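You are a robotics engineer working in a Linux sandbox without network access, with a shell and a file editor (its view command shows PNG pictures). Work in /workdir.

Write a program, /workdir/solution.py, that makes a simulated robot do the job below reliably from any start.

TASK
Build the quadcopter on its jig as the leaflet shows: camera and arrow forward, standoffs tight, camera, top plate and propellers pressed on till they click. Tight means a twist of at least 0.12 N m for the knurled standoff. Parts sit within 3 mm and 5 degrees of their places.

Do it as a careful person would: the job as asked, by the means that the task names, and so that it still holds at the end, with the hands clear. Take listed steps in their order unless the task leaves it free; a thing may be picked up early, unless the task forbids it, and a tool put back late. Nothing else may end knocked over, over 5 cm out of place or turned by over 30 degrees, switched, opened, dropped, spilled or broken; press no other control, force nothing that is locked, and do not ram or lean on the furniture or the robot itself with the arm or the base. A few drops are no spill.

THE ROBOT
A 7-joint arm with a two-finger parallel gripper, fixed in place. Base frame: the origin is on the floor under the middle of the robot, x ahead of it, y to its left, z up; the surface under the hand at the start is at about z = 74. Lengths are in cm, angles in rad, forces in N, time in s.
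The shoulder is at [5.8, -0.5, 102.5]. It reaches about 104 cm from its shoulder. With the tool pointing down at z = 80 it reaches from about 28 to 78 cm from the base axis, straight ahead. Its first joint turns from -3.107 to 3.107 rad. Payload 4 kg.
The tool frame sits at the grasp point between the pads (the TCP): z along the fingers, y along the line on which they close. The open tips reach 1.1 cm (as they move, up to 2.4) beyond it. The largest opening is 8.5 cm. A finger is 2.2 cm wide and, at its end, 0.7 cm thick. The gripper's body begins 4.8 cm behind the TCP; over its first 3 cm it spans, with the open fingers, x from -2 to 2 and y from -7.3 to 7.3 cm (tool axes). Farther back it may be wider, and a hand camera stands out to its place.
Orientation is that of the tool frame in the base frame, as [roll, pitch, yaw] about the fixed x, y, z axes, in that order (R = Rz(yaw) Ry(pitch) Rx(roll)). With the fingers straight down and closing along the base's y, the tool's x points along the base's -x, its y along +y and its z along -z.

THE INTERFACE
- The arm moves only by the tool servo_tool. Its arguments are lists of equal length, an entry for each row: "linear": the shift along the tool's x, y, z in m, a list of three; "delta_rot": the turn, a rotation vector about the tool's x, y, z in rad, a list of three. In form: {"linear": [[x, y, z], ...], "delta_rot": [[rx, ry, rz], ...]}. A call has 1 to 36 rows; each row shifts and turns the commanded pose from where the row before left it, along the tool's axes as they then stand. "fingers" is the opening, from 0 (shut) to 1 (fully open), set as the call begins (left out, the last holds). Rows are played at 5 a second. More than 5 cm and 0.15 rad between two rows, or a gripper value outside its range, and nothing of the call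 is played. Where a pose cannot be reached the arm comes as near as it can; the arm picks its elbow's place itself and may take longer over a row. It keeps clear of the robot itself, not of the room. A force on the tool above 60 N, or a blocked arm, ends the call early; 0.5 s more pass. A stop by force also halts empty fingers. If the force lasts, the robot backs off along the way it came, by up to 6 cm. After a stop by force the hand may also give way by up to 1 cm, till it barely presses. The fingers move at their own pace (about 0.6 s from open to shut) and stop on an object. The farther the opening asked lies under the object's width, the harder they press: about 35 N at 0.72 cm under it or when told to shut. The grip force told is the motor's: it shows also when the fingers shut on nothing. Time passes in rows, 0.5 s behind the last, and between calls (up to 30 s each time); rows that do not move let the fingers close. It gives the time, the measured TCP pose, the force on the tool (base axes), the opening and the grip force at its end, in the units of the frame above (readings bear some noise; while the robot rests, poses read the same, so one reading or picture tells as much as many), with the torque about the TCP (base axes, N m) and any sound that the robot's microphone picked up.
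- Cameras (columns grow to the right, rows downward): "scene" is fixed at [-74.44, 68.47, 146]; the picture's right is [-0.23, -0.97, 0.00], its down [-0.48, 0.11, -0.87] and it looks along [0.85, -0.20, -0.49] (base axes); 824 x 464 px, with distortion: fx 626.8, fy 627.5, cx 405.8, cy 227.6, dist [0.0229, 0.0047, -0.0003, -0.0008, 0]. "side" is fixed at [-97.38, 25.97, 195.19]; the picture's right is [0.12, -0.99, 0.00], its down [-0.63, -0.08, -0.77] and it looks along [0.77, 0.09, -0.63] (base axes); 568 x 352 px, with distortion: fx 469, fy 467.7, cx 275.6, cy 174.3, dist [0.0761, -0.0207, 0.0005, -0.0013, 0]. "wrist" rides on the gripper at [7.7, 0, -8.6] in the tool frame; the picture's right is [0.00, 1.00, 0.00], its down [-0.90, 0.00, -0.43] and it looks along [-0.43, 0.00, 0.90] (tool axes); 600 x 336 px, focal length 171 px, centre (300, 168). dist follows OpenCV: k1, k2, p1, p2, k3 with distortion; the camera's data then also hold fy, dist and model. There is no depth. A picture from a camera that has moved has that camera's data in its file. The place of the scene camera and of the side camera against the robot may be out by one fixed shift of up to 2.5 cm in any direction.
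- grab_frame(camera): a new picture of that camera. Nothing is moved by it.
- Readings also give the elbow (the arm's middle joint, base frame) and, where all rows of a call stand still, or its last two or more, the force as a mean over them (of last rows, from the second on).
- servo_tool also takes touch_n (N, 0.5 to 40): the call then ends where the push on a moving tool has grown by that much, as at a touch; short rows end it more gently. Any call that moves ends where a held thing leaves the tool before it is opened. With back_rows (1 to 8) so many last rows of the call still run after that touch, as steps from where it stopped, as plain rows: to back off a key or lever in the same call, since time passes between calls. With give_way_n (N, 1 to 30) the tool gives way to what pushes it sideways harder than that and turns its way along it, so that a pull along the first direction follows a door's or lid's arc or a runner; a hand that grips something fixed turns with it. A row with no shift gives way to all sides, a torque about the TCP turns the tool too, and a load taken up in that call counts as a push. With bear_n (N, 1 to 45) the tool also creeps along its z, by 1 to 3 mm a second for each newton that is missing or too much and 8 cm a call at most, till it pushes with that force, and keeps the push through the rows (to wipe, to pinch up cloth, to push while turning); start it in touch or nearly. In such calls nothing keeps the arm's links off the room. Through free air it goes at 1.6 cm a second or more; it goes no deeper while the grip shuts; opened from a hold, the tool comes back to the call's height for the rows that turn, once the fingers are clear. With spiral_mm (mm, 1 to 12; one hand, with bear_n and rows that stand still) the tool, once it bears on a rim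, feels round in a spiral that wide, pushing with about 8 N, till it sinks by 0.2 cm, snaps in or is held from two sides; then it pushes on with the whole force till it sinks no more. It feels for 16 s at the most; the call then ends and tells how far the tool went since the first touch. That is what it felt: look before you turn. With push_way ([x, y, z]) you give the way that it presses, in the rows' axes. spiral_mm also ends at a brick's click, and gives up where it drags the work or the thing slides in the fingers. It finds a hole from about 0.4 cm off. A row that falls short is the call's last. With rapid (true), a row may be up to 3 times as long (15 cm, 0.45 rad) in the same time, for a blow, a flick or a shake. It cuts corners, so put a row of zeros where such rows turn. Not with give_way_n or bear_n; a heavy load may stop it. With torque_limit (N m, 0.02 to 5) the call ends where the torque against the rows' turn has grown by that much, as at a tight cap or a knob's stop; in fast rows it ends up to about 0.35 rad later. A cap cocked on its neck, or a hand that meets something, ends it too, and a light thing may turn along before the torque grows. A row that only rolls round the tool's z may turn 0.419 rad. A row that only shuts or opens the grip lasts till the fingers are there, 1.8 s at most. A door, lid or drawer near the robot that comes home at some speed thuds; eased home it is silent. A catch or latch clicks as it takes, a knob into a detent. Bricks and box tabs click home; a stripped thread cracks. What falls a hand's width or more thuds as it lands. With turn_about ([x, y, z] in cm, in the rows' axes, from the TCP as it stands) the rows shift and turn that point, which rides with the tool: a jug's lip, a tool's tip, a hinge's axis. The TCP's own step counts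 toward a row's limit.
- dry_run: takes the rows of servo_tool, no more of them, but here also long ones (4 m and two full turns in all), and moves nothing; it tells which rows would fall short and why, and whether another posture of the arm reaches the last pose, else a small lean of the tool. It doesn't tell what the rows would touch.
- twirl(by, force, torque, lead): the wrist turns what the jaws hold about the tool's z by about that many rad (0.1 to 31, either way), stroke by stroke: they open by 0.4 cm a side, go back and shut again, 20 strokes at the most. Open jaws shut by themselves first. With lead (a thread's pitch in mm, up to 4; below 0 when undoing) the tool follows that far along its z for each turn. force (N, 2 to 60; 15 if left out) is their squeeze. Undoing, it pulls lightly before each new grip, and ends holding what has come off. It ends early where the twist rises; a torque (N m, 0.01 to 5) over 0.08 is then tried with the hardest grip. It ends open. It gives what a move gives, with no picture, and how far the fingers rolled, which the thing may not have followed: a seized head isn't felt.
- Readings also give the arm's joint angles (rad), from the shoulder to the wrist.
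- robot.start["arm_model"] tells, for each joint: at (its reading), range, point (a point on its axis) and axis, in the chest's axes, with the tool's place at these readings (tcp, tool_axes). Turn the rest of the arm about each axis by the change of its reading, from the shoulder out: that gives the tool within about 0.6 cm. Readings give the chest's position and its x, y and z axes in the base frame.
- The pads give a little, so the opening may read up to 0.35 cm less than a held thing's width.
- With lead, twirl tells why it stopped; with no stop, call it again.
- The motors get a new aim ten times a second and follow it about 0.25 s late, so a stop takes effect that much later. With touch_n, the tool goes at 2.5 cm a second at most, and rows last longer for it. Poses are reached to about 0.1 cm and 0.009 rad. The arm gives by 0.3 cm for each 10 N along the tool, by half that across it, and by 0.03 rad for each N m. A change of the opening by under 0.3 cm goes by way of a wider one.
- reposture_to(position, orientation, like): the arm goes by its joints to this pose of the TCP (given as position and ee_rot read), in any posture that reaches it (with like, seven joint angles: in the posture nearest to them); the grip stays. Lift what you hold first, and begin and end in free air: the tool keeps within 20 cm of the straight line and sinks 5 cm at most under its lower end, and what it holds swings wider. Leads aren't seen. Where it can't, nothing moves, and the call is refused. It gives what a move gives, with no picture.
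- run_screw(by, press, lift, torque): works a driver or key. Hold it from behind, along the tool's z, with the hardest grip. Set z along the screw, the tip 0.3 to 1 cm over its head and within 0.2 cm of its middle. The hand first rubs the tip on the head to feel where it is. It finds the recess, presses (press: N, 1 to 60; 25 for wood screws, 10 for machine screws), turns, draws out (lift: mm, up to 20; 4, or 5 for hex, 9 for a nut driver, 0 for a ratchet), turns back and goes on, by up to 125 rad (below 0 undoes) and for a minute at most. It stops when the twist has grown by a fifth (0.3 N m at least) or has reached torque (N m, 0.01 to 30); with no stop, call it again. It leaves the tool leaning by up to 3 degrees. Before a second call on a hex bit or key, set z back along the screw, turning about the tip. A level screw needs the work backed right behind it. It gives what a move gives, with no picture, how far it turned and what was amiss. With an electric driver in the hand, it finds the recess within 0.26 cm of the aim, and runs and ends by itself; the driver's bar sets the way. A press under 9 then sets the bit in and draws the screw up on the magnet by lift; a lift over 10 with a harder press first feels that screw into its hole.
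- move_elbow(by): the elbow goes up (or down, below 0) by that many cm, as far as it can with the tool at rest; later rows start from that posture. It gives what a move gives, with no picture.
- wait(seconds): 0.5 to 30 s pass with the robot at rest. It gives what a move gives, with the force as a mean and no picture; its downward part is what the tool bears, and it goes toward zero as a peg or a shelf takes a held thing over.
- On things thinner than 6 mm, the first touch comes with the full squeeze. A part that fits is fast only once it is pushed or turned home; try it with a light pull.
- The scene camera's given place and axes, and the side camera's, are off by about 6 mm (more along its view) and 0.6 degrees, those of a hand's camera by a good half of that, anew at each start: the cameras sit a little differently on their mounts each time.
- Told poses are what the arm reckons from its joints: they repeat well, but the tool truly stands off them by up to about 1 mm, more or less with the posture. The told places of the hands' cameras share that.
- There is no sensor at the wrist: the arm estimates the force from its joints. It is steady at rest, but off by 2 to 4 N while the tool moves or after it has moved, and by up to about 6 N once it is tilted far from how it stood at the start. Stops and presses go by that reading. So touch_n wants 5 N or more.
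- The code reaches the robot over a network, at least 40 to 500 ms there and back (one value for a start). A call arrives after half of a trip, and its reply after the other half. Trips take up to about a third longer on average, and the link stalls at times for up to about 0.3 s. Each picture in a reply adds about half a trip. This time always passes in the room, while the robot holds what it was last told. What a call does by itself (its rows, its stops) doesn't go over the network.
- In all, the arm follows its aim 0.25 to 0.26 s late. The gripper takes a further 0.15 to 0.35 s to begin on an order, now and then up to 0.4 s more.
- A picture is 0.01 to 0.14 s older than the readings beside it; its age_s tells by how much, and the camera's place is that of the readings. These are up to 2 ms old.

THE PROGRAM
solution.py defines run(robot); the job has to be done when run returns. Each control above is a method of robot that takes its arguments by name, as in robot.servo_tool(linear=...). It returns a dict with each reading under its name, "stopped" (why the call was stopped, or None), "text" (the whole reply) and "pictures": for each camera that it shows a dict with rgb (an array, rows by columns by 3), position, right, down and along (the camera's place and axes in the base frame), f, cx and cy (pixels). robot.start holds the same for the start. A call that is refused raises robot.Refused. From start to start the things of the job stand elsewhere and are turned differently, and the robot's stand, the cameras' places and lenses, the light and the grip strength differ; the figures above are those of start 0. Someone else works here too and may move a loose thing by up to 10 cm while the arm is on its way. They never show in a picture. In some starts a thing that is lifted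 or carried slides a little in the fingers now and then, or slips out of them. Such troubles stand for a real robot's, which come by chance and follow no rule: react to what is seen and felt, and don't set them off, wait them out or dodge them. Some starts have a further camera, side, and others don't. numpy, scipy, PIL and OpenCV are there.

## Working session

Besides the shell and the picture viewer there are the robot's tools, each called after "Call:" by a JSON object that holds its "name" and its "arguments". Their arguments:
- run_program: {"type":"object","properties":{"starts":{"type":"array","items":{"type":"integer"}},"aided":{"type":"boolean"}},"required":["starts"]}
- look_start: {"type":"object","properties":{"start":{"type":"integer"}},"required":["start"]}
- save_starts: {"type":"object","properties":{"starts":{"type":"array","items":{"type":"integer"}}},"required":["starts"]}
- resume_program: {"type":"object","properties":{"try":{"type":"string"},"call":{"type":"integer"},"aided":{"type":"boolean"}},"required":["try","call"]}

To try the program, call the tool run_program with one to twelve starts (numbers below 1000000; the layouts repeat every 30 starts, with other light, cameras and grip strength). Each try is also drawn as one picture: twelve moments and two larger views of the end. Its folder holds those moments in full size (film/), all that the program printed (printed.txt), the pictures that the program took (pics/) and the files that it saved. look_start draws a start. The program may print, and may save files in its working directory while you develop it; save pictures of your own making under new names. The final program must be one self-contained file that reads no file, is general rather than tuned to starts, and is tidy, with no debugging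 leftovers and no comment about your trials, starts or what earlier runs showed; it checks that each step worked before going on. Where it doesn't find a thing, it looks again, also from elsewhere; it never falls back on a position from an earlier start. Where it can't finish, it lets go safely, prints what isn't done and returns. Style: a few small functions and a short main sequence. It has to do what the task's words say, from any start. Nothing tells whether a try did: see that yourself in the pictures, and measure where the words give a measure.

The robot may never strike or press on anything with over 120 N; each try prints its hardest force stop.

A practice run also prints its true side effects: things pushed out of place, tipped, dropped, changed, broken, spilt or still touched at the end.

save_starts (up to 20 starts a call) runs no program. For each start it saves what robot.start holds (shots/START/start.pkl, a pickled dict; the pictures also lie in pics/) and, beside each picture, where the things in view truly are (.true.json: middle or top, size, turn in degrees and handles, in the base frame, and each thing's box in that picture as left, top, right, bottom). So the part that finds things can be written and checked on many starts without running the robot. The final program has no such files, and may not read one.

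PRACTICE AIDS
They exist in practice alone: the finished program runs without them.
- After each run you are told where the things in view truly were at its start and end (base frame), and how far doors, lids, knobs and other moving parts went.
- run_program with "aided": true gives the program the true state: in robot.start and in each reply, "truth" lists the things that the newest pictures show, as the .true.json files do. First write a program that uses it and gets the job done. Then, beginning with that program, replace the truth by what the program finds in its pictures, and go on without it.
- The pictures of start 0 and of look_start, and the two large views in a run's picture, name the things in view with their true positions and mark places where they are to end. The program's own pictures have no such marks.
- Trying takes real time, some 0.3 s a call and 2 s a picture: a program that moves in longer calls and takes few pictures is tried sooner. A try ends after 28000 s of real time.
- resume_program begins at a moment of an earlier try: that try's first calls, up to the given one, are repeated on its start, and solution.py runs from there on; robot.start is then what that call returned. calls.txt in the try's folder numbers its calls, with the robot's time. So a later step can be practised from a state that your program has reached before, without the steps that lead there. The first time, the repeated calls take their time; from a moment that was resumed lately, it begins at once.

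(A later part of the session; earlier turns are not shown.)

```bash
cd /workdir/dev && cat s1_shapes.py s0_dev.py s2_parts.py
```

```text
from collections import Counter, namedtuple
from functools import cached_property, lru_cache
from itertools import product

import numpy as np
import cv2
from scipy.spatial import ConvexHull
from scipy.spatial.transform import Rotation

# Lengths are in cm, angles in rad, poses are 4 x 4 matrices.

X, Y, Z = np.eye(3)
QUARTERS = np.pi / 2 * np.arange(4)
DIAGONALS = QUARTERS + np.pi / 4


# ---------------------------------------------------------------- poses

def pose(at=(0, 0, 0), turn=(0, 0, 0)):
    T = np.eye(4)
    T[:3, :3], T[:3, 3] = Rotation.from_rotvec(np.array(turn, float)).as_matrix(), at
    return T


def yawed(angle):
    return pose(turn=angle * Z)


def inv(T):
    return np.linalg.inv(T)


def place(T, points):
    return np.asarray(points) @ T[:3, :3].T + T[:3, 3]


def shifted(T, by):
    return pose(by) @ T


def turn_of(T):
    return Rotation.from_matrix(T[:3, :3]).as_rotvec()


def unit(v):
    return v / np.maximum(np.linalg.norm(v, axis=-1, keepdims=True), 1e-9)


def norm(v):
    return np.linalg.norm(v, axis=-1)


def wrap(angle):
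    return (angle + np.pi) % (2 * np.pi) - np.pi


def polar(radius, angle, z=0.0):
    return np.array([radius * np.cos(angle), radius * np.sin(angle), z])


def ramp(value, low, high):
    return np.clip((value - low) / (high - low), 0, 1)


def tilt_of(T):
    return np.arccos(np.clip(T[2, 2], -1, 1))


def swing(a, b):
    """The shortest turn that takes direction a to direction b."""
    axis = np.cross(a, b)
    return unit(axis) * np.arctan2(norm(axis), a @ b)


# ---------------------------------------------------------------- shapes

PAINTS = RED, BLUE, GREEN, ORANGE, DARK, GOLD, BEIGE, WHITE, STEEL, GREY, PAPER = range(11)
VIVID = PAINTS[:BEIGE]


def box(x, y, z, paint):
    return np.array([[a, b, c] for a in x for b in y for c in z], float), paint


def disc(radius, z, paint, at=(0, 0), top=None, sides=24):
    angles = np.arange(sides) * 2 * np.pi / sides
    return np.array([polar(r, a, h) + [*at, 0] for r, h in zip((radius, top or radius), z) for a in angles]), paint


def lobe(reach, radius, z, paint):
    tip = [polar(radius, a) + reach * X for a in np.linspace(-np.pi / 2, np.pi / 2, 13)]
    return np.array([p + h * Z for p in tip + [radius * Y, -radius * Y] for h in z]), paint


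def moved(T, *pieces):
    return [(place(T, corners), paint) for corners, paint in pieces]


def around(angles, *pieces):
    return [piece for angle in angles for piece in moved(yawed(angle), *pieces)]


def thinned(points, cell):
    return points[np.unique((points / cell).round(), axis=0, return_index=True)[1]]


class Shape:
    """A body of convex painted pieces, with points along its edges and over its skin."""

    def __init__(self, pieces, pitch=0.2):
        self.pieces, self.pitch, self.solids, edges, skin = pieces, pitch, [], [], []
        for number, (corners, paint) in enumerate(pieces):
            hull = ConvexHull(corners)
            planes = hull.equations[np.unique(hull.equations.round(4), axis=0, return_index=True)[1]]
            middle = (corners.min(0) + corners.max(0)) / 2
            self.solids.append((planes, middle, norm(corners - middle).max(), paint))
            edges += [np.c_[e, np.full((len(e), 2), (paint, number))] for e in self.hull_edges(hull, pitch)]
            skin += [np.c_[s, np.full((len(s), 2), (paint, number))] for s in self.hull_skin(hull, pitch)]
        self.middles = np.array([solid[1] for solid in self.solids])
        self.radii = np.array([solid[2] for solid in self.solids])
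        edges, skin = np.vstack(edges), np.vstack(skin)
        edges = edges[~self.buried(edges[:, :3] + 0.02 * unit(edges[:, 6:9] + edges[:, 9:12]))]
        skin = skin[~self.buried(skin[:, :3] + 0.02 * skin[:, 3:6])]
        self.edge, self.along, self.left, self.right = np.split(edges[:, :12], 4, axis=1)
        self.edge_paint, self.edge_piece = edges[:, 12:].astype(int).T
        self.skin, self.facing, self.skin_paint = skin[:, :3], skin[:, 3:6], skin[:, 6].astype(int)
        self.corners = np.vstack([corners for corners, _ in pieces])
        self.middle = (self.corners.min(0) + self.corners.max(0)) / 2
        self.radius = norm(self.corners - self.middle).max()
        self.cloud = thinned(np.vstack([self.edge, self.skin]), 0.3)

    @staticmethod
    def hull_edges(hull, pitch):
        for i, (corners, neighbours) in enumerate(zip(hull.simplices, hull.neighbors)):
            for k, j in enumerate(neighbours):
                left, right = hull.equations[[i, j], :3]
                if i < j and left @ right < 0.99999:
                    a, b = hull.points[np.delete(corners, k)]
                    n = max(1, round(norm(b - a) / pitch))
                    points = a + np.outer(np.arange(n) + 0.5, b - a) / n
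                    yield np.c_[points, np.tile(np.r_[unit(b - a), left, right], (n, 1))]

    @staticmethod
    def hull_skin(hull, pitch):
        chance = np.random.default_rng(0)
        for (a, b, c), plane in zip(hull.points[hull.simplices], hull.equations):
            n = int(norm(np.cross(b - a, c - a)) / 2 / pitch ** 2 + chance.random())
            yield np.c_[chance.dirichlet((1, 1, 1), n) @ [a, b, c], np.tile(plane[:3], (n, 1))]

    def depth(self, points):
        """How far the points are outside the body, at the least (below 0: inside)."""
        least = np.full(len(points), np.inf)
        for planes, middle, radius, _ in self.solids:
            least = np.minimum(least, (points @ planes[:, :3].T + planes[:, 3]).max(1))
        return least

    def buried(self, points):
        return self.depth(points) < 0

    def cast(self, eye, rays):
        """Distance to, and paint of, the first piece on each unit ray (inf and GREY where there is none)."""
        first, paints = np.full(len(rays), np.inf), np.full(len(rays), GREY)
        to = self.middles - eye
        near = (to ** 2).sum(1)[:, None] - (to @ rays.T) ** 2 < self.radii[:, None] ** 2
        for k in np.flatnonzero(near.any(1)):
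            planes, _, _, paint = self.solids[k]
            which = np.flatnonzero(near[k])
            slope = rays[which] @ planes[:, :3].T + 1e-12
            cut = -(planes[:, :3] @ eye + planes[:, 3]) / slope
            enter = np.where(slope < 0, cut, 0).max(1)
            hit = (enter < np.where(slope > 0, cut, np.inf).min(1)) & (enter < first[which])
            first[which[hit]], paints[which[hit]] = enter[hit], paint
        return first, paints
import pickle as _pk, time as _tm  #dev
_N = [0, '']  #dev
def note(*a): print(f'[{_N[0]}]', *a, flush=True)  #dev
def fm(g): return '[' + ' '.join('%.1f' % x for x in np.r_[g[:3] * 10, np.degrees(g[3:])]) + ']'  #dev
def fp(T): return '(%.1f %.1f %.2f y%.0f t%.0f)' % (*T[:3, 3], np.degrees(np.arctan2(T[1, 0], T[0, 0])), np.degrees(tilt_of(T)))  #dev
def extra(h): return ' / '.join(l for l in h.text.split('\n') if not l.startswith(('time_s', 'position', 'ee_rot', 'contact_f', 'ft_t', 'gripper_w', 'grip_f', 'joint', 'elbow', 'chest', 'mean f'))).split('; the commanded')[0].replace('the force on the tool changed by as much as was asked', 'TOUCH')[:250]  #dev
def keep(reply, h):  #dev
    _TRUTH[:] = reply.get('truth') or []; _N[0] += 1; p = dict(reply['pictures']['wrist']); p['rgb'] = cv2.imencode('.png', np.uint8(p['rgb']))[1]  #dev
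    _pk.dump((p, h.tool, h.width, h.mount.copy(), reply.get('truth')), open(f'v{_N[0]:03d}.pkl', 'wb'))  #dev
VERBOSE = 0  #dev
_TRUTH = []  #dev
_NAMES = {'antenna top plate': 'top plate', 'blue motor arm': 'blue arm', 'red motor arm': 'red arm', 'blue speed controller board': 'speed controller', 'green flight controller board': 'flight controller', 'knurled standoff': 'standoff', 'orange nose camera': 'camera', 'studded bottom plate': 'bottom plate'}  #dev
def off_truth(t):  #dev
    c = [u for u in _TRUTH if _NAMES.get(u['name'], u['name']) == t.kind.name]  #dev
    if not c: return ''  #dev
    w = place(t.T, t.shape.corners); m = (w.min(0) + w.max(0)) / 2 if 0 else t.middle  #dev
    u = min(c, key=lambda u: norm(np.array(u['centre']) - m)); d = (np.array(u['centre']) - m) * 10  #dev
    return '' if norm(d) > 50 else 'T(%.0f %.0f %.0f t%s)' % (*d, u.get('tilt', 0))  #dev
def report(b):  #dev
    note('leaflet', fp(inv(b.jig) @ b.leaflet), 'missing', [(k.name, n) for k, n in (b.wanted() - Counter(t.kind for t in b.loose)).items()], 'weak', [(t.kind.name, round(t.trust, 2)) for t in b.loose if t.trust < .3])  #dev
    _pk.dump((b.jig, b.leaflet, [(t.kind.name, t.T, t.trust) for t in b.loose]), open(f'bench{_N[0]:03d}.pkl', 'wb'))  #dev
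def finish(w):  #dev
    w.look(); print('.\n' * 12, 'built', len(w.bench.built), 't %.0f cpu %.0f' % (w.hand.time, _tm.process_time()))  #dev


# ---------------------------------------------------------------- the kit
# A part's frame lies in the middle of its underside, x forward. An arm's lies in the middle of the airframe.

def arrow(tail, neck, point, shaft, head, z, paint):
    tip = np.array([[x, y, h] for x, y in ((neck, head), (neck, -head), (point, 0)) for h in z])
    return [box((tail, neck), (-shaft, shaft), z, paint), (tip, paint)]


def plate(radius, lobes, thick):
    return [disc(radius, (0, thick), DARK, sides=36), *around(DIAGONALS, lobe(4.5, lobes, (0, thick), DARK))]


def pins(angles, reach, radius, z):
    return around(angles, disc(radius, z, STEEL, (reach, 0), sides=6))


def jig_pieces():
    return [disc(3.39, (.6, 2.5), BEIGE, sides=48), *around(DIAGONALS, disc(1.09, (.6, 2.78), BEIGE, (14, 0))),
            *arrow(6.3, 7.8, 9.27, .37, 1.05, (.6, .63), DARK)]


def rack_pieces():
    """The racks that are screwed to the bench round the jig."""
    tray = [box((-13, 12), (-32.4, -20.6), (0, .4), BEIGE),
            *(box((-12, 11), (y - .5, y + .5), (.4, 1.5), BEIGE) for y in (-31.7, -21.7))]
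    strip = [box((-8, 10.9), (-40.7, -38.4), (0, .4), BEIGE),
             *(disc(.2, (.4, 1.5), BEIGE, (x, -39.5), sides=6) for x in (-5.75, -.95, 3.85, 8.65))]
    pucks = [box((-8.45, -4.55), (19.7, 38.7), (0, .4), BEIGE), *(disc(1.9, (.4, 1.8), BEIGE, (-6.5, y)) for y in (23, 35.4))]
    blocks = [box((7.6, 9.5), (15.7, 28.7), (0, .4), BEIGE),
              *(box((7.5, 9.6), (y - 1.05, y + 1.05), (.4, 1.2), BEIGE) for y in (18.55, 25.95))]
    rail = [box((17.75, 20.05), (-26.1, 26.1), (0, .4), BEIGE),
            *(disc(r, (.4, h), BEIGE, (18.9, y), sides=8) for y in (-24, -8, 8, 24) for r, h in ((.55, 1.1), (.2, 1.8)))]
    return [box((-11.5, 11.5), (-11.5, 11.5), (0, .6), GREY), *tray, *strip, *pucks, *blocks, *rail]


def sheet_pieces(height):
    return moved(pose(turn=-np.pi / 6 * Y), box((-.1, 0), (-21, 21), (0, height), PAPER))


def leaflet_pieces():
    """The lower part of the leaflet, which leans back, and the bare bench round its foot."""
    sides = [box((-4, 0), y, (-.1, 0), GREY) for y in ((21, 25), (-25, -21))]
    return [*sheet_pieces(8), box((0, 4), (-25, 25), (-.1, 0), GREY), *sides]


def leaflet_room():
    return [(np.array([[x, y, z] for x, z in ((.8, 0), (-14.8, 28), (-18, 28), (-18, 0)) for y in (-22, 22)]), PAPER)]


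def bottom_pieces():
    return plate(2.9, 1.3, .27) + pins(DIAGONALS, 4.5, .2, (.27, 4.9))


def top_pieces():
    return [*plate(2.61, 1.11, .2), disc(2, (.2, 1.48), WHITE, sides=36)]


def standoff_pieces():
    return [disc(.59, (0, 1.82), GOLD), disc(.8, (1.82, 3.18), GOLD)]


def clamp_pieces():
    cradle = around([0, np.pi], box((-1, 1), (1, 1.3), (.2, 1.1), GOLD), box((1, 1.3), (-1, 1), (.2, .6), GOLD))
    return [*plate(2.92, 1.31, .2), box((0, 6.97), (-1.42, 1.42), (0, .2), DARK), *moved(pose(5.6 * X), *cradle),
            *pins(DIAGONALS, 2.157, .14, (.2, 2.2))]


def arm_pieces(paint):
    motor = [disc(1.6, (0, .4), DARK), disc(1.25, (.4, .9), DARK), disc(1.41, (.9, 2.05), paint),
             disc(1.41, (2.05, 2.4), paint, top=1.05), disc(.25, (2.4, 3.2), STEEL, sides=6)]
    return [box((1.37, 13), (-.9, .9), (0, .5), DARK), box((6.5, 12.5), (-.91, .91), (.02, .73), paint),
            *moved(pose(14 * X), *motor)]


def camera_pieces():
    body = [box((-.96, .96), (-.89, .89), (0, 2.04), ORANGE)]
    return body + moved(pose(1.28 * Z, np.pi / 2 * Y), disc(.61, (.96, 2.08), DARK))


def board_pieces(paint, sleeves, rails):
    return [box((-1.85, 1.85), (-1.85, 1.85), (.15, .34), paint),
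            *around(QUARTERS, disc(.355, (0, .75), sleeves, (1.52, 1.52), sides=12)),
            *around([0, np.pi], box((-1.05, 1.05), (1.35, 1.85), (.15, .77), rails))]


def controller_pieces():
    capacitor = moved(pose((-2.27, 0, .41), np.pi / 2 * X), disc(.4, (-.78, .78), GOLD, sides=12))
    return [*board_pieces(BLUE, BLUE, BLUE), *capacitor]


def flight_pieces():
    return [*board_pieces(GREEN, GOLD, WHITE), box((-1.1, 1.1), (-.78, .78), (.34, .77), GREEN),
            *arrow(-1.02, 0, 1.02, .28, .74, (.77, .8), WHITE)]


def propeller_pieces(paint):
    hand = 1 if paint == RED else -1
    ribs = [np.array([[x, side * half, .48 + side * hand * rise + skin] for side in (-1, 1) for skin in (-.04, .04)])
            for x, half, rise in ((.85, .39, .16), (2.7, .79, .25), (4.5, .66, .15), (5.7, .46, .08), (6.35, .13, .02))]
    blade = [(np.vstack(pair), paint) for pair in zip(ribs, ribs[1:])]
    return [disc(.9, (0, 1.27), paint), disc(.9, (1.27, 1.75), paint, top=.49), *around([0, np.pi], *blade)]


def reach_of_tips(width):
    """How far the fingertips stand beyond the TCP at this opening."""
    return np.sqrt(5.75 ** 2 - (width / 2 - 0.56) ** 2) - 3.38


@lru_cache(200)
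def hand_shape(width, cameras=True):
    y, z = width / 2, reach_of_tips(width)

    def slab(half, *section):
        return np.array([[x, *corner] for x in (-half, half) for corner in section]), DARK

    finger = [slab(1.1, (y, z), (y + .7, z), (y + .7, z - 3.8), (y, z - 3.8)),
              slab(.75, (y + .7, z - .7), (y + 1.3, z - 1.3), (y + 1.6, z - 3.8), (y + .7, z - 3.8)),
              slab(1.4, (y + .1, z - 3.8), (y + 1.6, z - 3.8), (y + 3.2, z - 5.4), (6.6, -9.5), (.5, -9.5), (.5, -8))]
    body = [box((-3.1, 3.1), (-2, 2), (-9, -6.9), DARK), disc(4.4, (-31, -9), DARK, sides=12)]
    housings = [box((3, 10), (-1.8, 1.8), (-13, -7.6), DARK), box((3, 8), (-4.8, 4.8), (-18, -14), DARK)]
    return Shape(around([0, np.pi], *finger) + body + housings * cameras, 2.0)


class Kind:
    """A kind of part.
    entry: its height over the seat when it first meets the airframe; stop: where it may come to rest unforced.
    press: the force that clicks it home. turns: the turns about z that leave it as it is.
    rests: the ways it can lie. steady: the tilt from which it rights itself."""

    def __init__(self, name, pieces, paint, handles, entry, stop=0.2, press=0, turns=(0,), rests=(), steady=0, pitch=0.2):
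        self.name, self.shape, self.paint, self.handles = name, Shape(pieces, pitch), paint, handles
        self.entry, self.stop, self.press, self.turns, self.steady = entry, stop, press, turns, steady
        self.rests = np.array([np.eye(4), *(pose(turn=turn) for turn in rests)])
        self.area = self.shape.facing[:, 2].clip(0).sum() * pitch ** 2
        self.squarish = len(turns) == 1 and norm(self.shape.middle[:2]) < 2


# A handle is a pair of lines for the pads. Its frame lies midway between their lower ends, y across, z along them.
Handle = namedtuple("Handle", "frame width height cost")


def handle(at, across, width, height, cost=0, up=Z):
    frame = pose(at)
    frame[:3, :3] = np.c_[np.cross(across, up), across, up]
    return [Handle(frame, width, height, cost)]


def round_handle(at, *measures):
    return [h for angle in np.arange(12) * np.pi / 12 for h in handle(at, polar(1, angle), *measures)]


def pin_handles(reach, z, *measures):
    return [h for angle in QUARTERS for h in handle(polar(reach, angle, z), polar(1, angle + np.pi / 2), *measures)]


def flat_handles(x, z, thick, half):
    """Across the thickness of a part that lies on its side."""
    return [h for side in (-1, 1) for h in handle((x, -side * half, z), Z, thick, 2 * half, .5, side * Y)]


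def arm(colour, paint):
    sleeve = [h for x, cost in ((7.8, 0), (9.2, .05), (10.6, .1)) for h in handle((x, 0, .05), Y, 1.82, .68, cost)]
    root = handle((3, 0, .05), Y, 1.8, .45, .8) + handle((5, 0, .05), Y, 1.8, .45, .8)
    handles = sleeve + root + round_handle((14, 0, .85), 2.82, 1.2, .5) + flat_handles(9.5, .37, .73, .6)
    return Kind(f"{colour} arm", arm_pieces(paint), paint, handles, 4.6, rests=SIDEWAYS, steady=.55)


def propeller(colour, paint):
    handles = round_handle((0, 0, .1), 1.8, 1.17) + handle((0, 0, .8), X, 1.8, .47, .5) + flat_handles(0, .87, 1.75, .5)
    return Kind(f"{colour} propeller", propeller_pieces(paint), paint, handles, .95, 1.3, 25, QUARTERS[::2],
                SIDEWAYS, .55, pitch=.15)


SIDEWAYS, ENDWAYS, OVER = [np.pi / 2 * X, -np.pi / 2 * X], [np.pi / 2 * Y, -np.pi / 2 * Y], [np.pi * X]
BOTTOM = Kind("bottom plate", bottom_pieces(), DARK, pin_handles(3.18, 2, 6.76, 2.9), .6, turns=QUARTERS)
CLAMP = Kind("clamp plate", clamp_pieces(), DARK,
             pin_handles(1.4, .7, 3.33, 1.5) + handle((5.6, 0, .3), Y, 2.6, .8, .6)
             + handle(.7 * Z, unit(X + Y), 4.6, 1.5, .4) + handle(.7 * Z, unit(X - Y), 4.6, 1.5, .4), 4.1)
STANDOFF = Kind("standoff", standoff_pieces(), GOLD, round_handle(1.9 * Z, 1.6, 1.28) + handle(2.8 * Z, X, 1.6, 1, 1, -Z),
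                3.9, .7, turns=np.arange(12) * np.pi / 6, rests=SIDEWAYS + OVER, pitch=.12)
CAMERA = Kind("camera", camera_pieces(), ORANGE,
              handle(.7 * Z, Y, 1.78, 1.34) + handle(1.4 * Z, Y, 1.78, 1.4, 0, -Z) + handle((.56, 0, .7), X, 3.04, 1.2, .8),
              .9, 1.3, 25, rests=SIDEWAYS + ENDWAYS + OVER, steady=.5, pitch=.12)
CONTROLLER = Kind("speed controller", controller_pieces(), BLUE, handle(.1 * Z, Y, 3.7, .67), 2.4, .4, pitch=.15)
FLIGHT = Kind("flight controller", flight_pieces(), GREEN, handle(.1 * Z, Y, 3.7, .67), 1.6, .4, pitch=.15)
TOP = Kind("top plate", top_pieces(), DARK, round_handle(.35 * Z, 4, 1.13), .75, 1, 25, QUARTERS)
ARMS = arm("blue", BLUE), arm("red", RED)
PROPELLERS = propeller("blue", BLUE), propeller("red", RED)

# The leaflet's steps: each part and its seat on the jig.
STEPS = [(BOTTOM, pose(2.5 * Z)),
         *((ARMS[k % 2], pose(2.78 * Z, angle * Z)) for k, angle in enumerate(DIAGONALS)),
         (CLAMP, pose(3.28 * Z)),
         *((STANDOFF, pose(polar(4.5, angle, 3.48))) for angle in DIAGONALS),
         (CAMERA, pose((5.6, 0, 3.48))), (CONTROLLER, pose(3.48 * Z)), (FLIGHT, pose(4.28 * Z)), (TOP, pose(6.68 * Z)),
         *((PROPELLERS[k % 2], pose(polar(14, angle, 5.2), angle * Z)) for k, angle in enumerate(DIAGONALS))]
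```

```bash
cd /workdir/dev && cat s3_sight.py s4_hand.py s5_find.py
```

```text
# ---------------------------------------------------------------- pictures

# Hue, hue tolerance, saturation range and brightness range of each paint; the bench has brightness 1.
LOOKS = np.array([[2, 9, .55, 1, .25, 9], [218, 12, .5, 1, .25, 9], [135, 25, .25, 1, .15, 9], [22, 6, .6, 1, .5, 9],
                  [0, 180, 0, .45, 0, .5], [46, 9, .45, 1, .3, 9], [48, 22, .11, .33, .45, 9], [0, 180, 0, .2, 1.15, 9],
                  [0, 180, 0, .2, .5, 9], [0, 180, 0, .1, .65, 9], [35, 30, .06, .25, .7, 9]], np.float32)
BINS = 72, 30, 30


def to_hsv(colours):
    return cv2.cvtColor(np.float32(colours).reshape(1, -1, 3), cv2.COLOR_RGB2HSV).reshape(colours.shape)


def likeness(hsv, paint):
    """How much the colours look like the paint, from 0 to 1."""
    hue, sat, bright = np.moveaxis(hsv, -1, 0)
    middle, spread, sat_low, sat_high, low, high = np.moveaxis(LOOKS[paint], -1, 0)
    return (ramp(abs((hue - middle + 180) % 360 - 180), spread + 9, spread)
            * ramp(sat, 0.55 * sat_low - 0.01, sat_low) * ramp(sat, sat_high + 0.15, sat_high)
            * ramp(bright, 0.6 * low - 0.01, low) * ramp(bright, 1.45 * high, high))


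def colour_codes(colours):
    """Number each colour by its bin. Code 0 is kept for pixels that tell nothing."""
    hue, sat, bright = np.moveaxis(to_hsv(colours), -1, 0)
    bins = [np.int32(share * n) for share, n in zip((hue / 360, sat, np.sqrt(bright / 2)), BINS)]
    return np.uint16(1 + np.ravel_multi_index(bins, BINS, mode="clip"))


def colour_tables():
    """For each paint and colour code: the likeness, and how much it speaks for or against the paint being there."""
    hue, sat, root = (np.indices(BINS).reshape(3, -1) + 0.5) / np.array(BINS)[:, None]
    like = np.array([likeness(np.c_[360 * hue, sat, 2 * root ** 2], paint) for paint in PAINTS])
    plain = 1 - like[VIVID].max(0)
    gain = like - (1 - like) * (0.25 + 0.75 * plain)
    gain[WHITE] = plain * (1.1 + 0.4 * like[WHITE]) - 0.5
    gain[PAPER] = 1 - 2 * plain * (1 - like[PAPER])
    gain[GREY] = 1 - 2 * like[PAPER]
    return (np.float32(np.pad(table, ((0, 0), (1, 0)))) for table in (like, gain))


LIKE, GAIN = colour_tables()


class View:
    """A picture of the hand camera. `mount` corrects the told camera pose and is shared by all views."""

    def __init__(self, picture, tool, width, mount, bench=None):
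        self.rgb, self.tool, self.mount = np.uint8(picture["rgb"]), tool, mount
        self.hand = hand_shape(round(width, 1), False), tool
        self.told = pose(picture["position"])
        self.told[:3, :3] = Rotation.from_matrix(np.c_[picture["right"], picture["down"], picture["along"]]).as_matrix()
        self.focal, self.centre = picture["f"], np.array([picture["cx"], picture["cy"]]) - 0.5
        self.size = np.array(self.rgb.shape[1::-1])
        self.open = self.cover([self.hand], margin=3) == 0
        colours = self.rgb[self.open if bench is None else self.open & (self.cover([bench]) > 0)][::7]
        colours = np.float32(colours if len(colours) > 300 else self.rgb[self.open][::7])
        level = colours.mean(1)
        plain = (level >= np.percentile(level, 30)) & (np.ptp(colours, axis=1) < 0.25 * level)
        self.white = np.median(colours[plain] if plain.any() else colours, axis=0) + 1
        self.codes = colour_codes(self.rgb / self.white) * self.open

    @property
    def camera(self):
        return self.told @ self.mount

    @property
    def eye(self):
        return self.camera[:3, 3]

    def pixels(self, points):
        local = place(inv(self.camera), points)
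        return self.centre + self.focal * local[..., :2] / np.maximum(local[..., 2:], 0.3)

    def shows(self, pixels, margin=1):
        return ((pixels >= margin) & (pixels <= self.size - 1 - margin)).all(-1)

    def colours(self, pixels):
        grid = np.float32(pixels).reshape(len(pixels), -1, 2)
        rgb = cv2.remap(self.rgb, grid, None, cv2.INTER_LINEAR, borderMode=cv2.BORDER_REPLICATE)
        return rgb.reshape(pixels.shape[:-1] + (3,)) / self.white

    def lookup(self, image, points):
        """The image's values where the points appear, 0 outside the picture."""
        pixels = self.pixels(points)
        column, row = np.moveaxis(np.clip(pixels + 0.5, 0, self.size - 1).astype(int), -1, 0)
        return image[row, column] * self.shows(pixels)

    def cover(self, things, margin=0):
        """The pixels that the things take up."""
        mask = np.zeros(self.size[::-1], np.uint8)
        for shape, T in things:
            for corners, _ in shape.pieces:
                rim = np.int32(np.clip(self.pixels(place(T, corners)), -3e4, 3e4).round())
                cv2.fillConvexPoly(mask, cv2.convexHull(rim), 1)
        return cv2.dilate(mask, np.ones((2 * margin + 1,) * 2))

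    def disregard(self, things, margin=1):
        self.codes[self.cover(things, margin) > 0] = 0

    def confine(self, things):
        self.codes[self.cover(things) == 0] = 0

    def cast(self, things, points):
        """Distance to and paint of what is seen first toward each point."""
        rays = unit(points - self.eye)
        first, paints = np.full(len(rays), np.inf), np.full(len(rays), GREY)
        for shape, T in things:
            distance, paint = shape.cast(place(inv(T), self.eye), rays @ T[:3, :3])
            paints = np.where(distance < first, paint, paints)
            first = np.minimum(first, distance)
        return first, paints


# ---------------------------------------------------------------- fitting shapes to edges

def outline(shape, T, view, others):
    """The shape's edge points that the view can see, with their outward normals and the paints on both sides."""
    eye = place(inv(T), view.eye)
    sight = unit(shape.edge - eye)
    left, right = (sight * shape.left).sum(1), (sight * shape.right).sum(1)
    crease = (np.maximum(left, right) < -0.25) & ((shape.left * shape.right).sum(1) < 0.5)
    index = np.flatnonzero(((left * right < 0) | crease) & (shape.edge_paint != STEEL))
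    points = place(T, shape.edge[index])
    keep = view.shows(view.pixels(points), 3) & (norm(np.cross(shape.along[index], sight[index])) > 0.3)
    index, points = index[keep], points[keep]
    out = unit(np.cross(shape.along[index], sight[index]))
    out *= np.sign((out * (shape.left + shape.right)[index]).sum(1))[:, None]
    out = out @ T[:3, :3].T
    distance = norm(points - view.eye)
    pixel = (distance / view.focal)[:, None] * out
    probes = np.vstack([points - 0.1 * pixel, points - 1.3 * pixel, points + 1.3 * pixel])
    own, paints = (a.reshape(3, -1) for a in view.cast([(shape, T)], probes))
    wide = np.vstack([points - 2 * pixel, points + 2 * pixel])
    foreign, beyond = (a.reshape(2, -1) for a in view.cast([view.hand, *others], wide))
    inner, outer = shape.edge_paint[index], np.where(own[2] < foreign[1], paints[2], beyond[1])
    keep = (own[0] > distance - 0.15) & (foreign.min(0) > distance - 0.1) & (paints[1] == inner) & (outer != STEEL)
    keep &= (outer != inner) | (crease[index] & np.isin(inner, (BEIGE, WHITE, ORANGE)))
    return index[keep], out[keep], inner[keep], outer[keep]


def find_edges(view, points, out, inner, outer, reach):
    """Search the picture across each edge. Gives pixels, image normals, offsets along them and weights."""
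    pixels = view.pixels(points)
    along = unit(view.pixels(points + 0.01 * np.cross(out, unit(points - view.eye))) - pixels)
    normal = along[:, ::-1] * [1, -1]
    normal *= np.sign(((view.pixels(points + 0.01 * out) - pixels) * normal).sum(1))[:, None]
    steps = np.arange(-reach - 2, reach + 2.1, 0.5)
    line = pixels[:, None] + steps[:, None] * normal[:, None]
    colours = view.colours(line[:, :, None] + np.outer([-0.7, 0, 0.7], [1, 1]) * along[:, None, None]).mean(2)
    like = likeness(to_hsv(colours), inner[:, None])
    slope = norm(colours[:, 2:] - colours[:, :-2])
    before, here, after = slope[:, 2:-4], slope[:, 3:-3], slope[:, 4:-2]
    inside, outside = like[:, 1:-7], like[:, 7:-1]
    step = np.where((inner == outer)[:, None], 0.5 * inside * outside, inside * (1 - 0.85 * outside))
    quality = (here >= before) * (here > after) * here / (here + 0.15) * (0.05 + step)
    best = (quality * np.exp(-0.5 * (steps[4:-4] / reach) ** 2)).argmax(1)
    at = np.arange(len(points)), best
    bend = np.minimum(before[at] - 2 * here[at] + after[at], -1e-6)
    offset = steps[4:-4][best] + np.clip(0.25 * (before[at] - after[at]) / bend, -0.25, 0.25)
    return pixels, normal, offset, quality[at]


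class Edges:
    """The edges of one shape, as found in one view."""

    def __init__(self, shape, T, view, others, reach):
        self.view = view
        self.index, out, inner, outer = outline(shape, T, view, others)
        self.points = shape.edge[self.index]
        self.found = self.normal = np.zeros((0, 2))
        self.quality = np.zeros(0)
        if len(out):
            pixels, self.normal, offset, self.quality = find_edges(view, place(T, self.points), out, inner, outer, reach)
            self.found = pixels + offset[:, None] * self.normal

    def misfit(self, T):
        return ((self.view.pixels(place(T, self.points)) - self.found) * self.normal).sum(1)

    def slopes(self, T, pivot):
        """How the misfit changes with the shape's pose (about the pivot) and with the camera's mount."""
        camera, points = self.view.camera, place(T, self.points)
        local = place(inv(camera), points)
        push = np.c_[self.normal, -(self.normal * local[:, :2]).sum(1) / local[:, 2]] * self.view.focal / local[:, 2:]
        world = push @ camera[:3, :3].T
        return np.c_[world, np.cross(points - pivot, world)], -np.c_[push, np.cross(local, push)]

    def weights(self, misfit, scale):
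        return self.quality / (1 + (misfit / scale) ** 2) ** 2


def nudged(T, step, pivot):
    return pose(pivot + step[:3], step[3:]) @ pose(-pivot) @ T


def gap(T, origin, pivot):
    """The step that takes origin to T, about a pivot given in the shape's own frame."""
    return np.r_[place(T, pivot) - place(origin, pivot), turn_of(T @ inv(origin))]


def fit(shape, T, views, others=(), reaches=(6, 3, 2), slack=(2, 2, 1, .4, .4, .4), prior=None, axes=np.eye(3)):
    """Fit the pose to the views. slack tells how far it may stray from the prior, along and about the axes."""
    prior = T if prior is None else prior
    spring = np.kron(np.eye(2), axes.T) / np.array(slack)[:, None]
    spring = spring.T @ spring
    for reach in reaches:
        found = [Edges(shape, T, view, others, reach) for view in views]
        for scale in (reach, 0.5 * reach, 0.4 * reach):
            pivot = place(T, shape.middle)
            H, g = spring.copy(), spring @ gap(T, prior, shape.middle)
            for edges in found:
                misfit, J = edges.misfit(T), edges.slopes(T, pivot)[0]
                weighted = J.T * edges.weights(misfit, scale)
                H, g = H + weighted @ J, g + weighted @ misfit
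            T = nudged(T, -np.linalg.solve(H, g), pivot)
    return T, support(found, T)


def support(found, T):
    """The share of the expected edges that the pictures bear out."""
    hits = [ramp(e.quality, 0.05, 0.3) * ramp(abs(e.misfit(T)), 1.3, 0.5) for e in found]
    return sum(h.sum() for h in hits) / (sum(map(len, hits)) + 5)


# ---------------------------------------------------------------- the arm

SHOULDER = np.array([6, 0, 102.5])
UPPER_ARM, FOREARM, WRIST = 42.1, 31.4, 30.95
NEAREST, FARTHEST = 25.5, 72.5
DOWN = pose(turn=np.pi * X)


def bearing(T):
    """The direction in which the arm stretches out for this pose of the tool."""
    wrist = place(T, -WRIST * Z) - SHOULDER
    return np.arctan2(wrist[1], wrist[0])


def lean_and_heading(T):
    lean = swing(Z, -T[:3, 2])
    ahead = pose(turn=-lean) @ T[:, 0]
    return lean, np.arctan2(ahead[1], ahead[0])


def tool_pose(at, heading, lean=(0, 0, 0)):
    return pose(at, lean) @ yawed(heading) @ DOWN


def between(A, B, step=4.5, turn=0.14):
    """Poses from A to B. The hand turns the way that keeps the last joint off its stop."""
    (lean_a, heading_a), (lean_b, heading_b) = lean_and_heading(A), lean_and_heading(B)
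    heading_a, heading_b = (bearing(T) + wrap(h - bearing(T)) for T, h in ((A, heading_a), (B, heading_b)))
    if abs(wrap(heading_b - heading_a)) < 0.1 and norm((B - A)[:3, 3]) < 10:
        heading_b = heading_a + wrap(heading_b - heading_a)
    angle = abs(heading_b - heading_a) + norm(lean_b - lean_a)
    count = int(max(norm((B - A)[:3, 3]) / step, angle / turn)) + 1
    return [tool_pose((A + t * (B - A))[:3, 3], heading_a + t * (heading_b - heading_a), lean_a + t * (lean_b - lean_a))
            for t in np.arange(1, count + 1) / count]


class Hand:
    """The robot. `tool` is the measured pose of the TCP, `aim` the commanded one."""

    def __init__(self, robot):
        self.robot, self.mount = robot, np.eye(4)
        self.read(robot.start)
        self.aim = self.tool

    def read(self, reply):
        self.tool = pose(reply["position"], Rotation.from_euler("xyz", reply["ee_rot"]).as_rotvec())
        self.width, self.force = reply["gripper_width"], np.array(reply["contact_force"])
        self.joints, self.text, self.stopped = np.array(reply["joint angles"]), reply["text"], reply["stopped"]
        self.time = reply['time_s']; _TRUTH[:] = reply.get('truth') or _TRUTH  #dev

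    def rows(self, poses):
        steps = [inv(A) @ B for A, B in zip([self.aim, *poses], poses)]
        return dict(linear=[(S[:3, 3] / 100).tolist() for S in steps], delta_rot=[turn_of(S).tolist() for S in steps])

    def play(self, poses, **options):
        """Move through the poses. Tells whether all of them were played."""
        for first in range(0, len(poses), 36):
            chunk = poses[first:first + 36]
            self.read(self.robot.servo_tool(**self.rows(chunk), **options))
            if self.stopped or "out of reach" in self.text:
                self.aim = self.tool
                return False
            self.aim = chunk[-1]
        return True

    def go(self, *goals, step=4.5, **options):
        poses = [T for A, B in zip([self.aim, *goals], goals) for T in between(A, B, step, 0.145)]
        done = self.play(poses, **options)
        if "touch_n" not in options and "bear_n" not in options:
            self.sync()
        return done

    def sync(self):
        """In free air the tool follows its aim, so a lasting difference is an error of the aim."""
        off = gap(self.tool, self.aim, np.zeros(3))
        share = 1 if norm(off[:3]) > 0.2 or norm(off[3:]) > 0.02 else 0.25
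        self.aim = nudged(self.aim, share * off, self.aim[:3, 3])

    def open(self, width, rows=1):
        self.play([self.aim] * rows, fingers=float(np.clip(width / 8.5, 0, 1)))

    def look(self, bench=None):
        reply = self.robot.grab_frame(camera="wrist")
        keep(reply, self)  #dev
        return View(reply["pictures"]["wrist"], self.tool, self.width, self.mount, bench)

    def unfold(self, goal):
        """Go to the goal with the elbow up and the arm in one plane."""
        like = [bearing(goal), 0.4, 0, 1.4, 0, 1.3, wrap(lean_and_heading(goal)[1] - bearing(goal))]
        angles = Rotation.from_matrix(goal[:3, :3]).as_euler("xyz")
        try:
            self.read(self.robot.reposture_to(position=goal[:3, 3].tolist(), orientation=angles.tolist(), like=like))
            self.aim = self.tool
        except self.robot.Refused:
            note('refused')  #dev
            self.go(goal)


# ---------------------------------------------------------------- finding the jig

BENCH_HEIGHT = 74.0
JIG = Shape(jig_pieces(), 0.25)
BENCH = Shape([box((-20, 16), (-52, 52), (-1, 0), GREY)], 20)
LENS, LINE_OF_SIGHT = np.array([7.7, 0, -8.6]), np.array([-0.43, 0, 0.9])


def over(radius, azimuth, z, roll):
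    """The tool pointing down, placed about the shoulder."""
    return tool_pose(SHOULDER * [1, 1, 0] + polar(radius, azimuth, z), azimuth + roll)


def facing(point, heading, lean, z):
    """The tool at height z, with the point in the middle of its picture."""
    T = tool_pose((0, 0, 0), heading) @ pose(turn=lean * Y)
    lens, sight = place(T, LENS), place(T, LINE_OF_SIGHT)
    return shifted(T, point + sight * (z + lens[2] - point[2]) / sight[2] - lens)


def spots(image, radius):
    """How much a round spot stands out from its surroundings."""
    span = np.arange(-int(radius) - 5, int(radius) + 6)
    away = np.hypot(*np.meshgrid(span, span))
    inner, ring = away < radius - 0.5, (away > radius + 1) & (away < radius + 5)
    return cv2.filter2D(image, -1, inner / inner.sum() - ring / ring.sum())


def peaks(image, apart, count):
    rows, columns = np.nonzero(image >= cv2.dilate(image, np.ones((apart, apart))))
    order = np.argsort(-image[rows, columns])[:count]
    return list(zip(rows[order], columns[order]))


def find_jig(view, cell=0.3):
    """The hub and its four posts are yellower than what is round them."""
    span = np.arange(-50, 50, cell)
    grid = np.dstack([*np.meshgrid(view.eye[0] + span, view.eye[1] + span), np.full((len(span),) * 2, BENCH_HEIGHT + 2.6)])
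    colours = view.colours(view.pixels(grid))
    yellow = (colours[..., :2].min(-1) - colours[..., 2]) / (colours.max(-1) + 0.2) * view.lookup(view.open, grid)
    yellow = np.float32(np.clip(yellow, -0.03, 0.13))
    hubs = spots(yellow, 3.4 / cell)
    posts = np.pad(cv2.dilate(spots(yellow, 1.1 / cell), np.ones((3, 3))), 50)
    angles = np.arange(0, np.pi / 2, 0.015)[:, None] + DIAGONALS
    down, right = (np.int32((14 / cell * f(angles)).round()) + 50 for f in (np.sin, np.cos))
    guesses = []
    for row, column in peaks(hubs, 9, 20):
        scores = posts[row + down, column + right].clip(0).sum(1) + 2 * hubs[row, column]
        guesses.append((scores.max(), pose(grid[row, column] - 2.6 * Z, (angles[scores.argmax(), 0] - np.pi / 4) * Z)))
    fits = [fit(JIG, T, [view], slack=(1, 1, 1, .02, .02, .1))[0] for _, T in sorted(guesses, key=lambda g: -g[0])[:3]]
    jig, share = max((front(T, [view]) for T in fits), key=lambda found: found[1])
    note('jig', round(share, 2), fp(jig))  #dev
    return jig if share > 0.3 else None


def front(jig, views):
    """Turn the jig's pose so that the arrow fits. Where the arrow is hidden, the front is toward the robot."""
    turned = [jig @ yawed(quarter) for quarter in QUARTERS]
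    shares = [support([Edges(JIG, T, view, (), 2) for view in views], T) for T in turned]
    best = np.argmax([share + 0.06 * T[:3, 0] @ unit(SHOULDER - T[:3, 3]) for share, T in zip(shares, turned)])
    return turned[best], shares[best]


def calibrate(jig, views):
    """Fit the jig's pose and the camera's mount together."""
    mount = views[0].mount
    for reach in (12, 9, 7, 5, 4, 3, 2, 2):
        H, g = np.diag([1, 1, 1, 1e6, 1e6, 1, 1, 1, 1, 1e3, 1e3, 1e3]), np.zeros(12)
        g[3:5] = 1e6 * swing(Z, jig[:3, 2])[:2]
        found = [Edges(JIG, jig, view, (), reach) for view in views]
        for edges in found:
            misfit, J = edges.misfit(jig), np.hstack(edges.slopes(jig, jig[:3, 3]))
            weighted = J.T * edges.weights(misfit, 0.6 * reach)
            H, g = H + weighted @ J, g + weighted @ misfit
        step = -np.linalg.solve(H, g)
        jig, mount[:] = nudged(jig, step[:6], jig[:3, 3]), mount @ pose(step[6:9], step[9:])
    note('calibrated', fp(jig), fm(gap(mount, np.eye(4), np.zeros(3))), [round(support([e], jig), 2) for e in found])  #dev
    return front(jig, views)


def locate_jig(hand):
    hand.unfold(over(42, 0.35, 104, 0))
    for radius, azimuth in ((42, .35), (46, .8), (44, -.2), (52, .35), (46, 1.3), (46, -.8)):
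        hand.go(over(radius, azimuth, 104, 0), fingers=1)
        views = [hand.look()]
        jig = find_jig(views[0])
        if jig is None:
            continue
        ahead = bearing(jig @ DOWN)
        for roll, lean, z in ((0, -.3, 17), (-1.3, .35, 18), (-2.4, -.45, 13), (0, 0, 13), (1.3, .35, 18), (2.4, -.45, 13)):
            hand.go(facing(place(jig, 2.5 * Z), ahead + roll, lean, jig[2, 3] + z))
            views.append(hand.look((BENCH, jig)))
        jig, share = calibrate(jig, views)
        if share > 0.35:
            return jig, views
        hand.mount[:] = np.eye(4)
        hand.go(shifted(hand.aim, 15 * Z))
    return None, []
```

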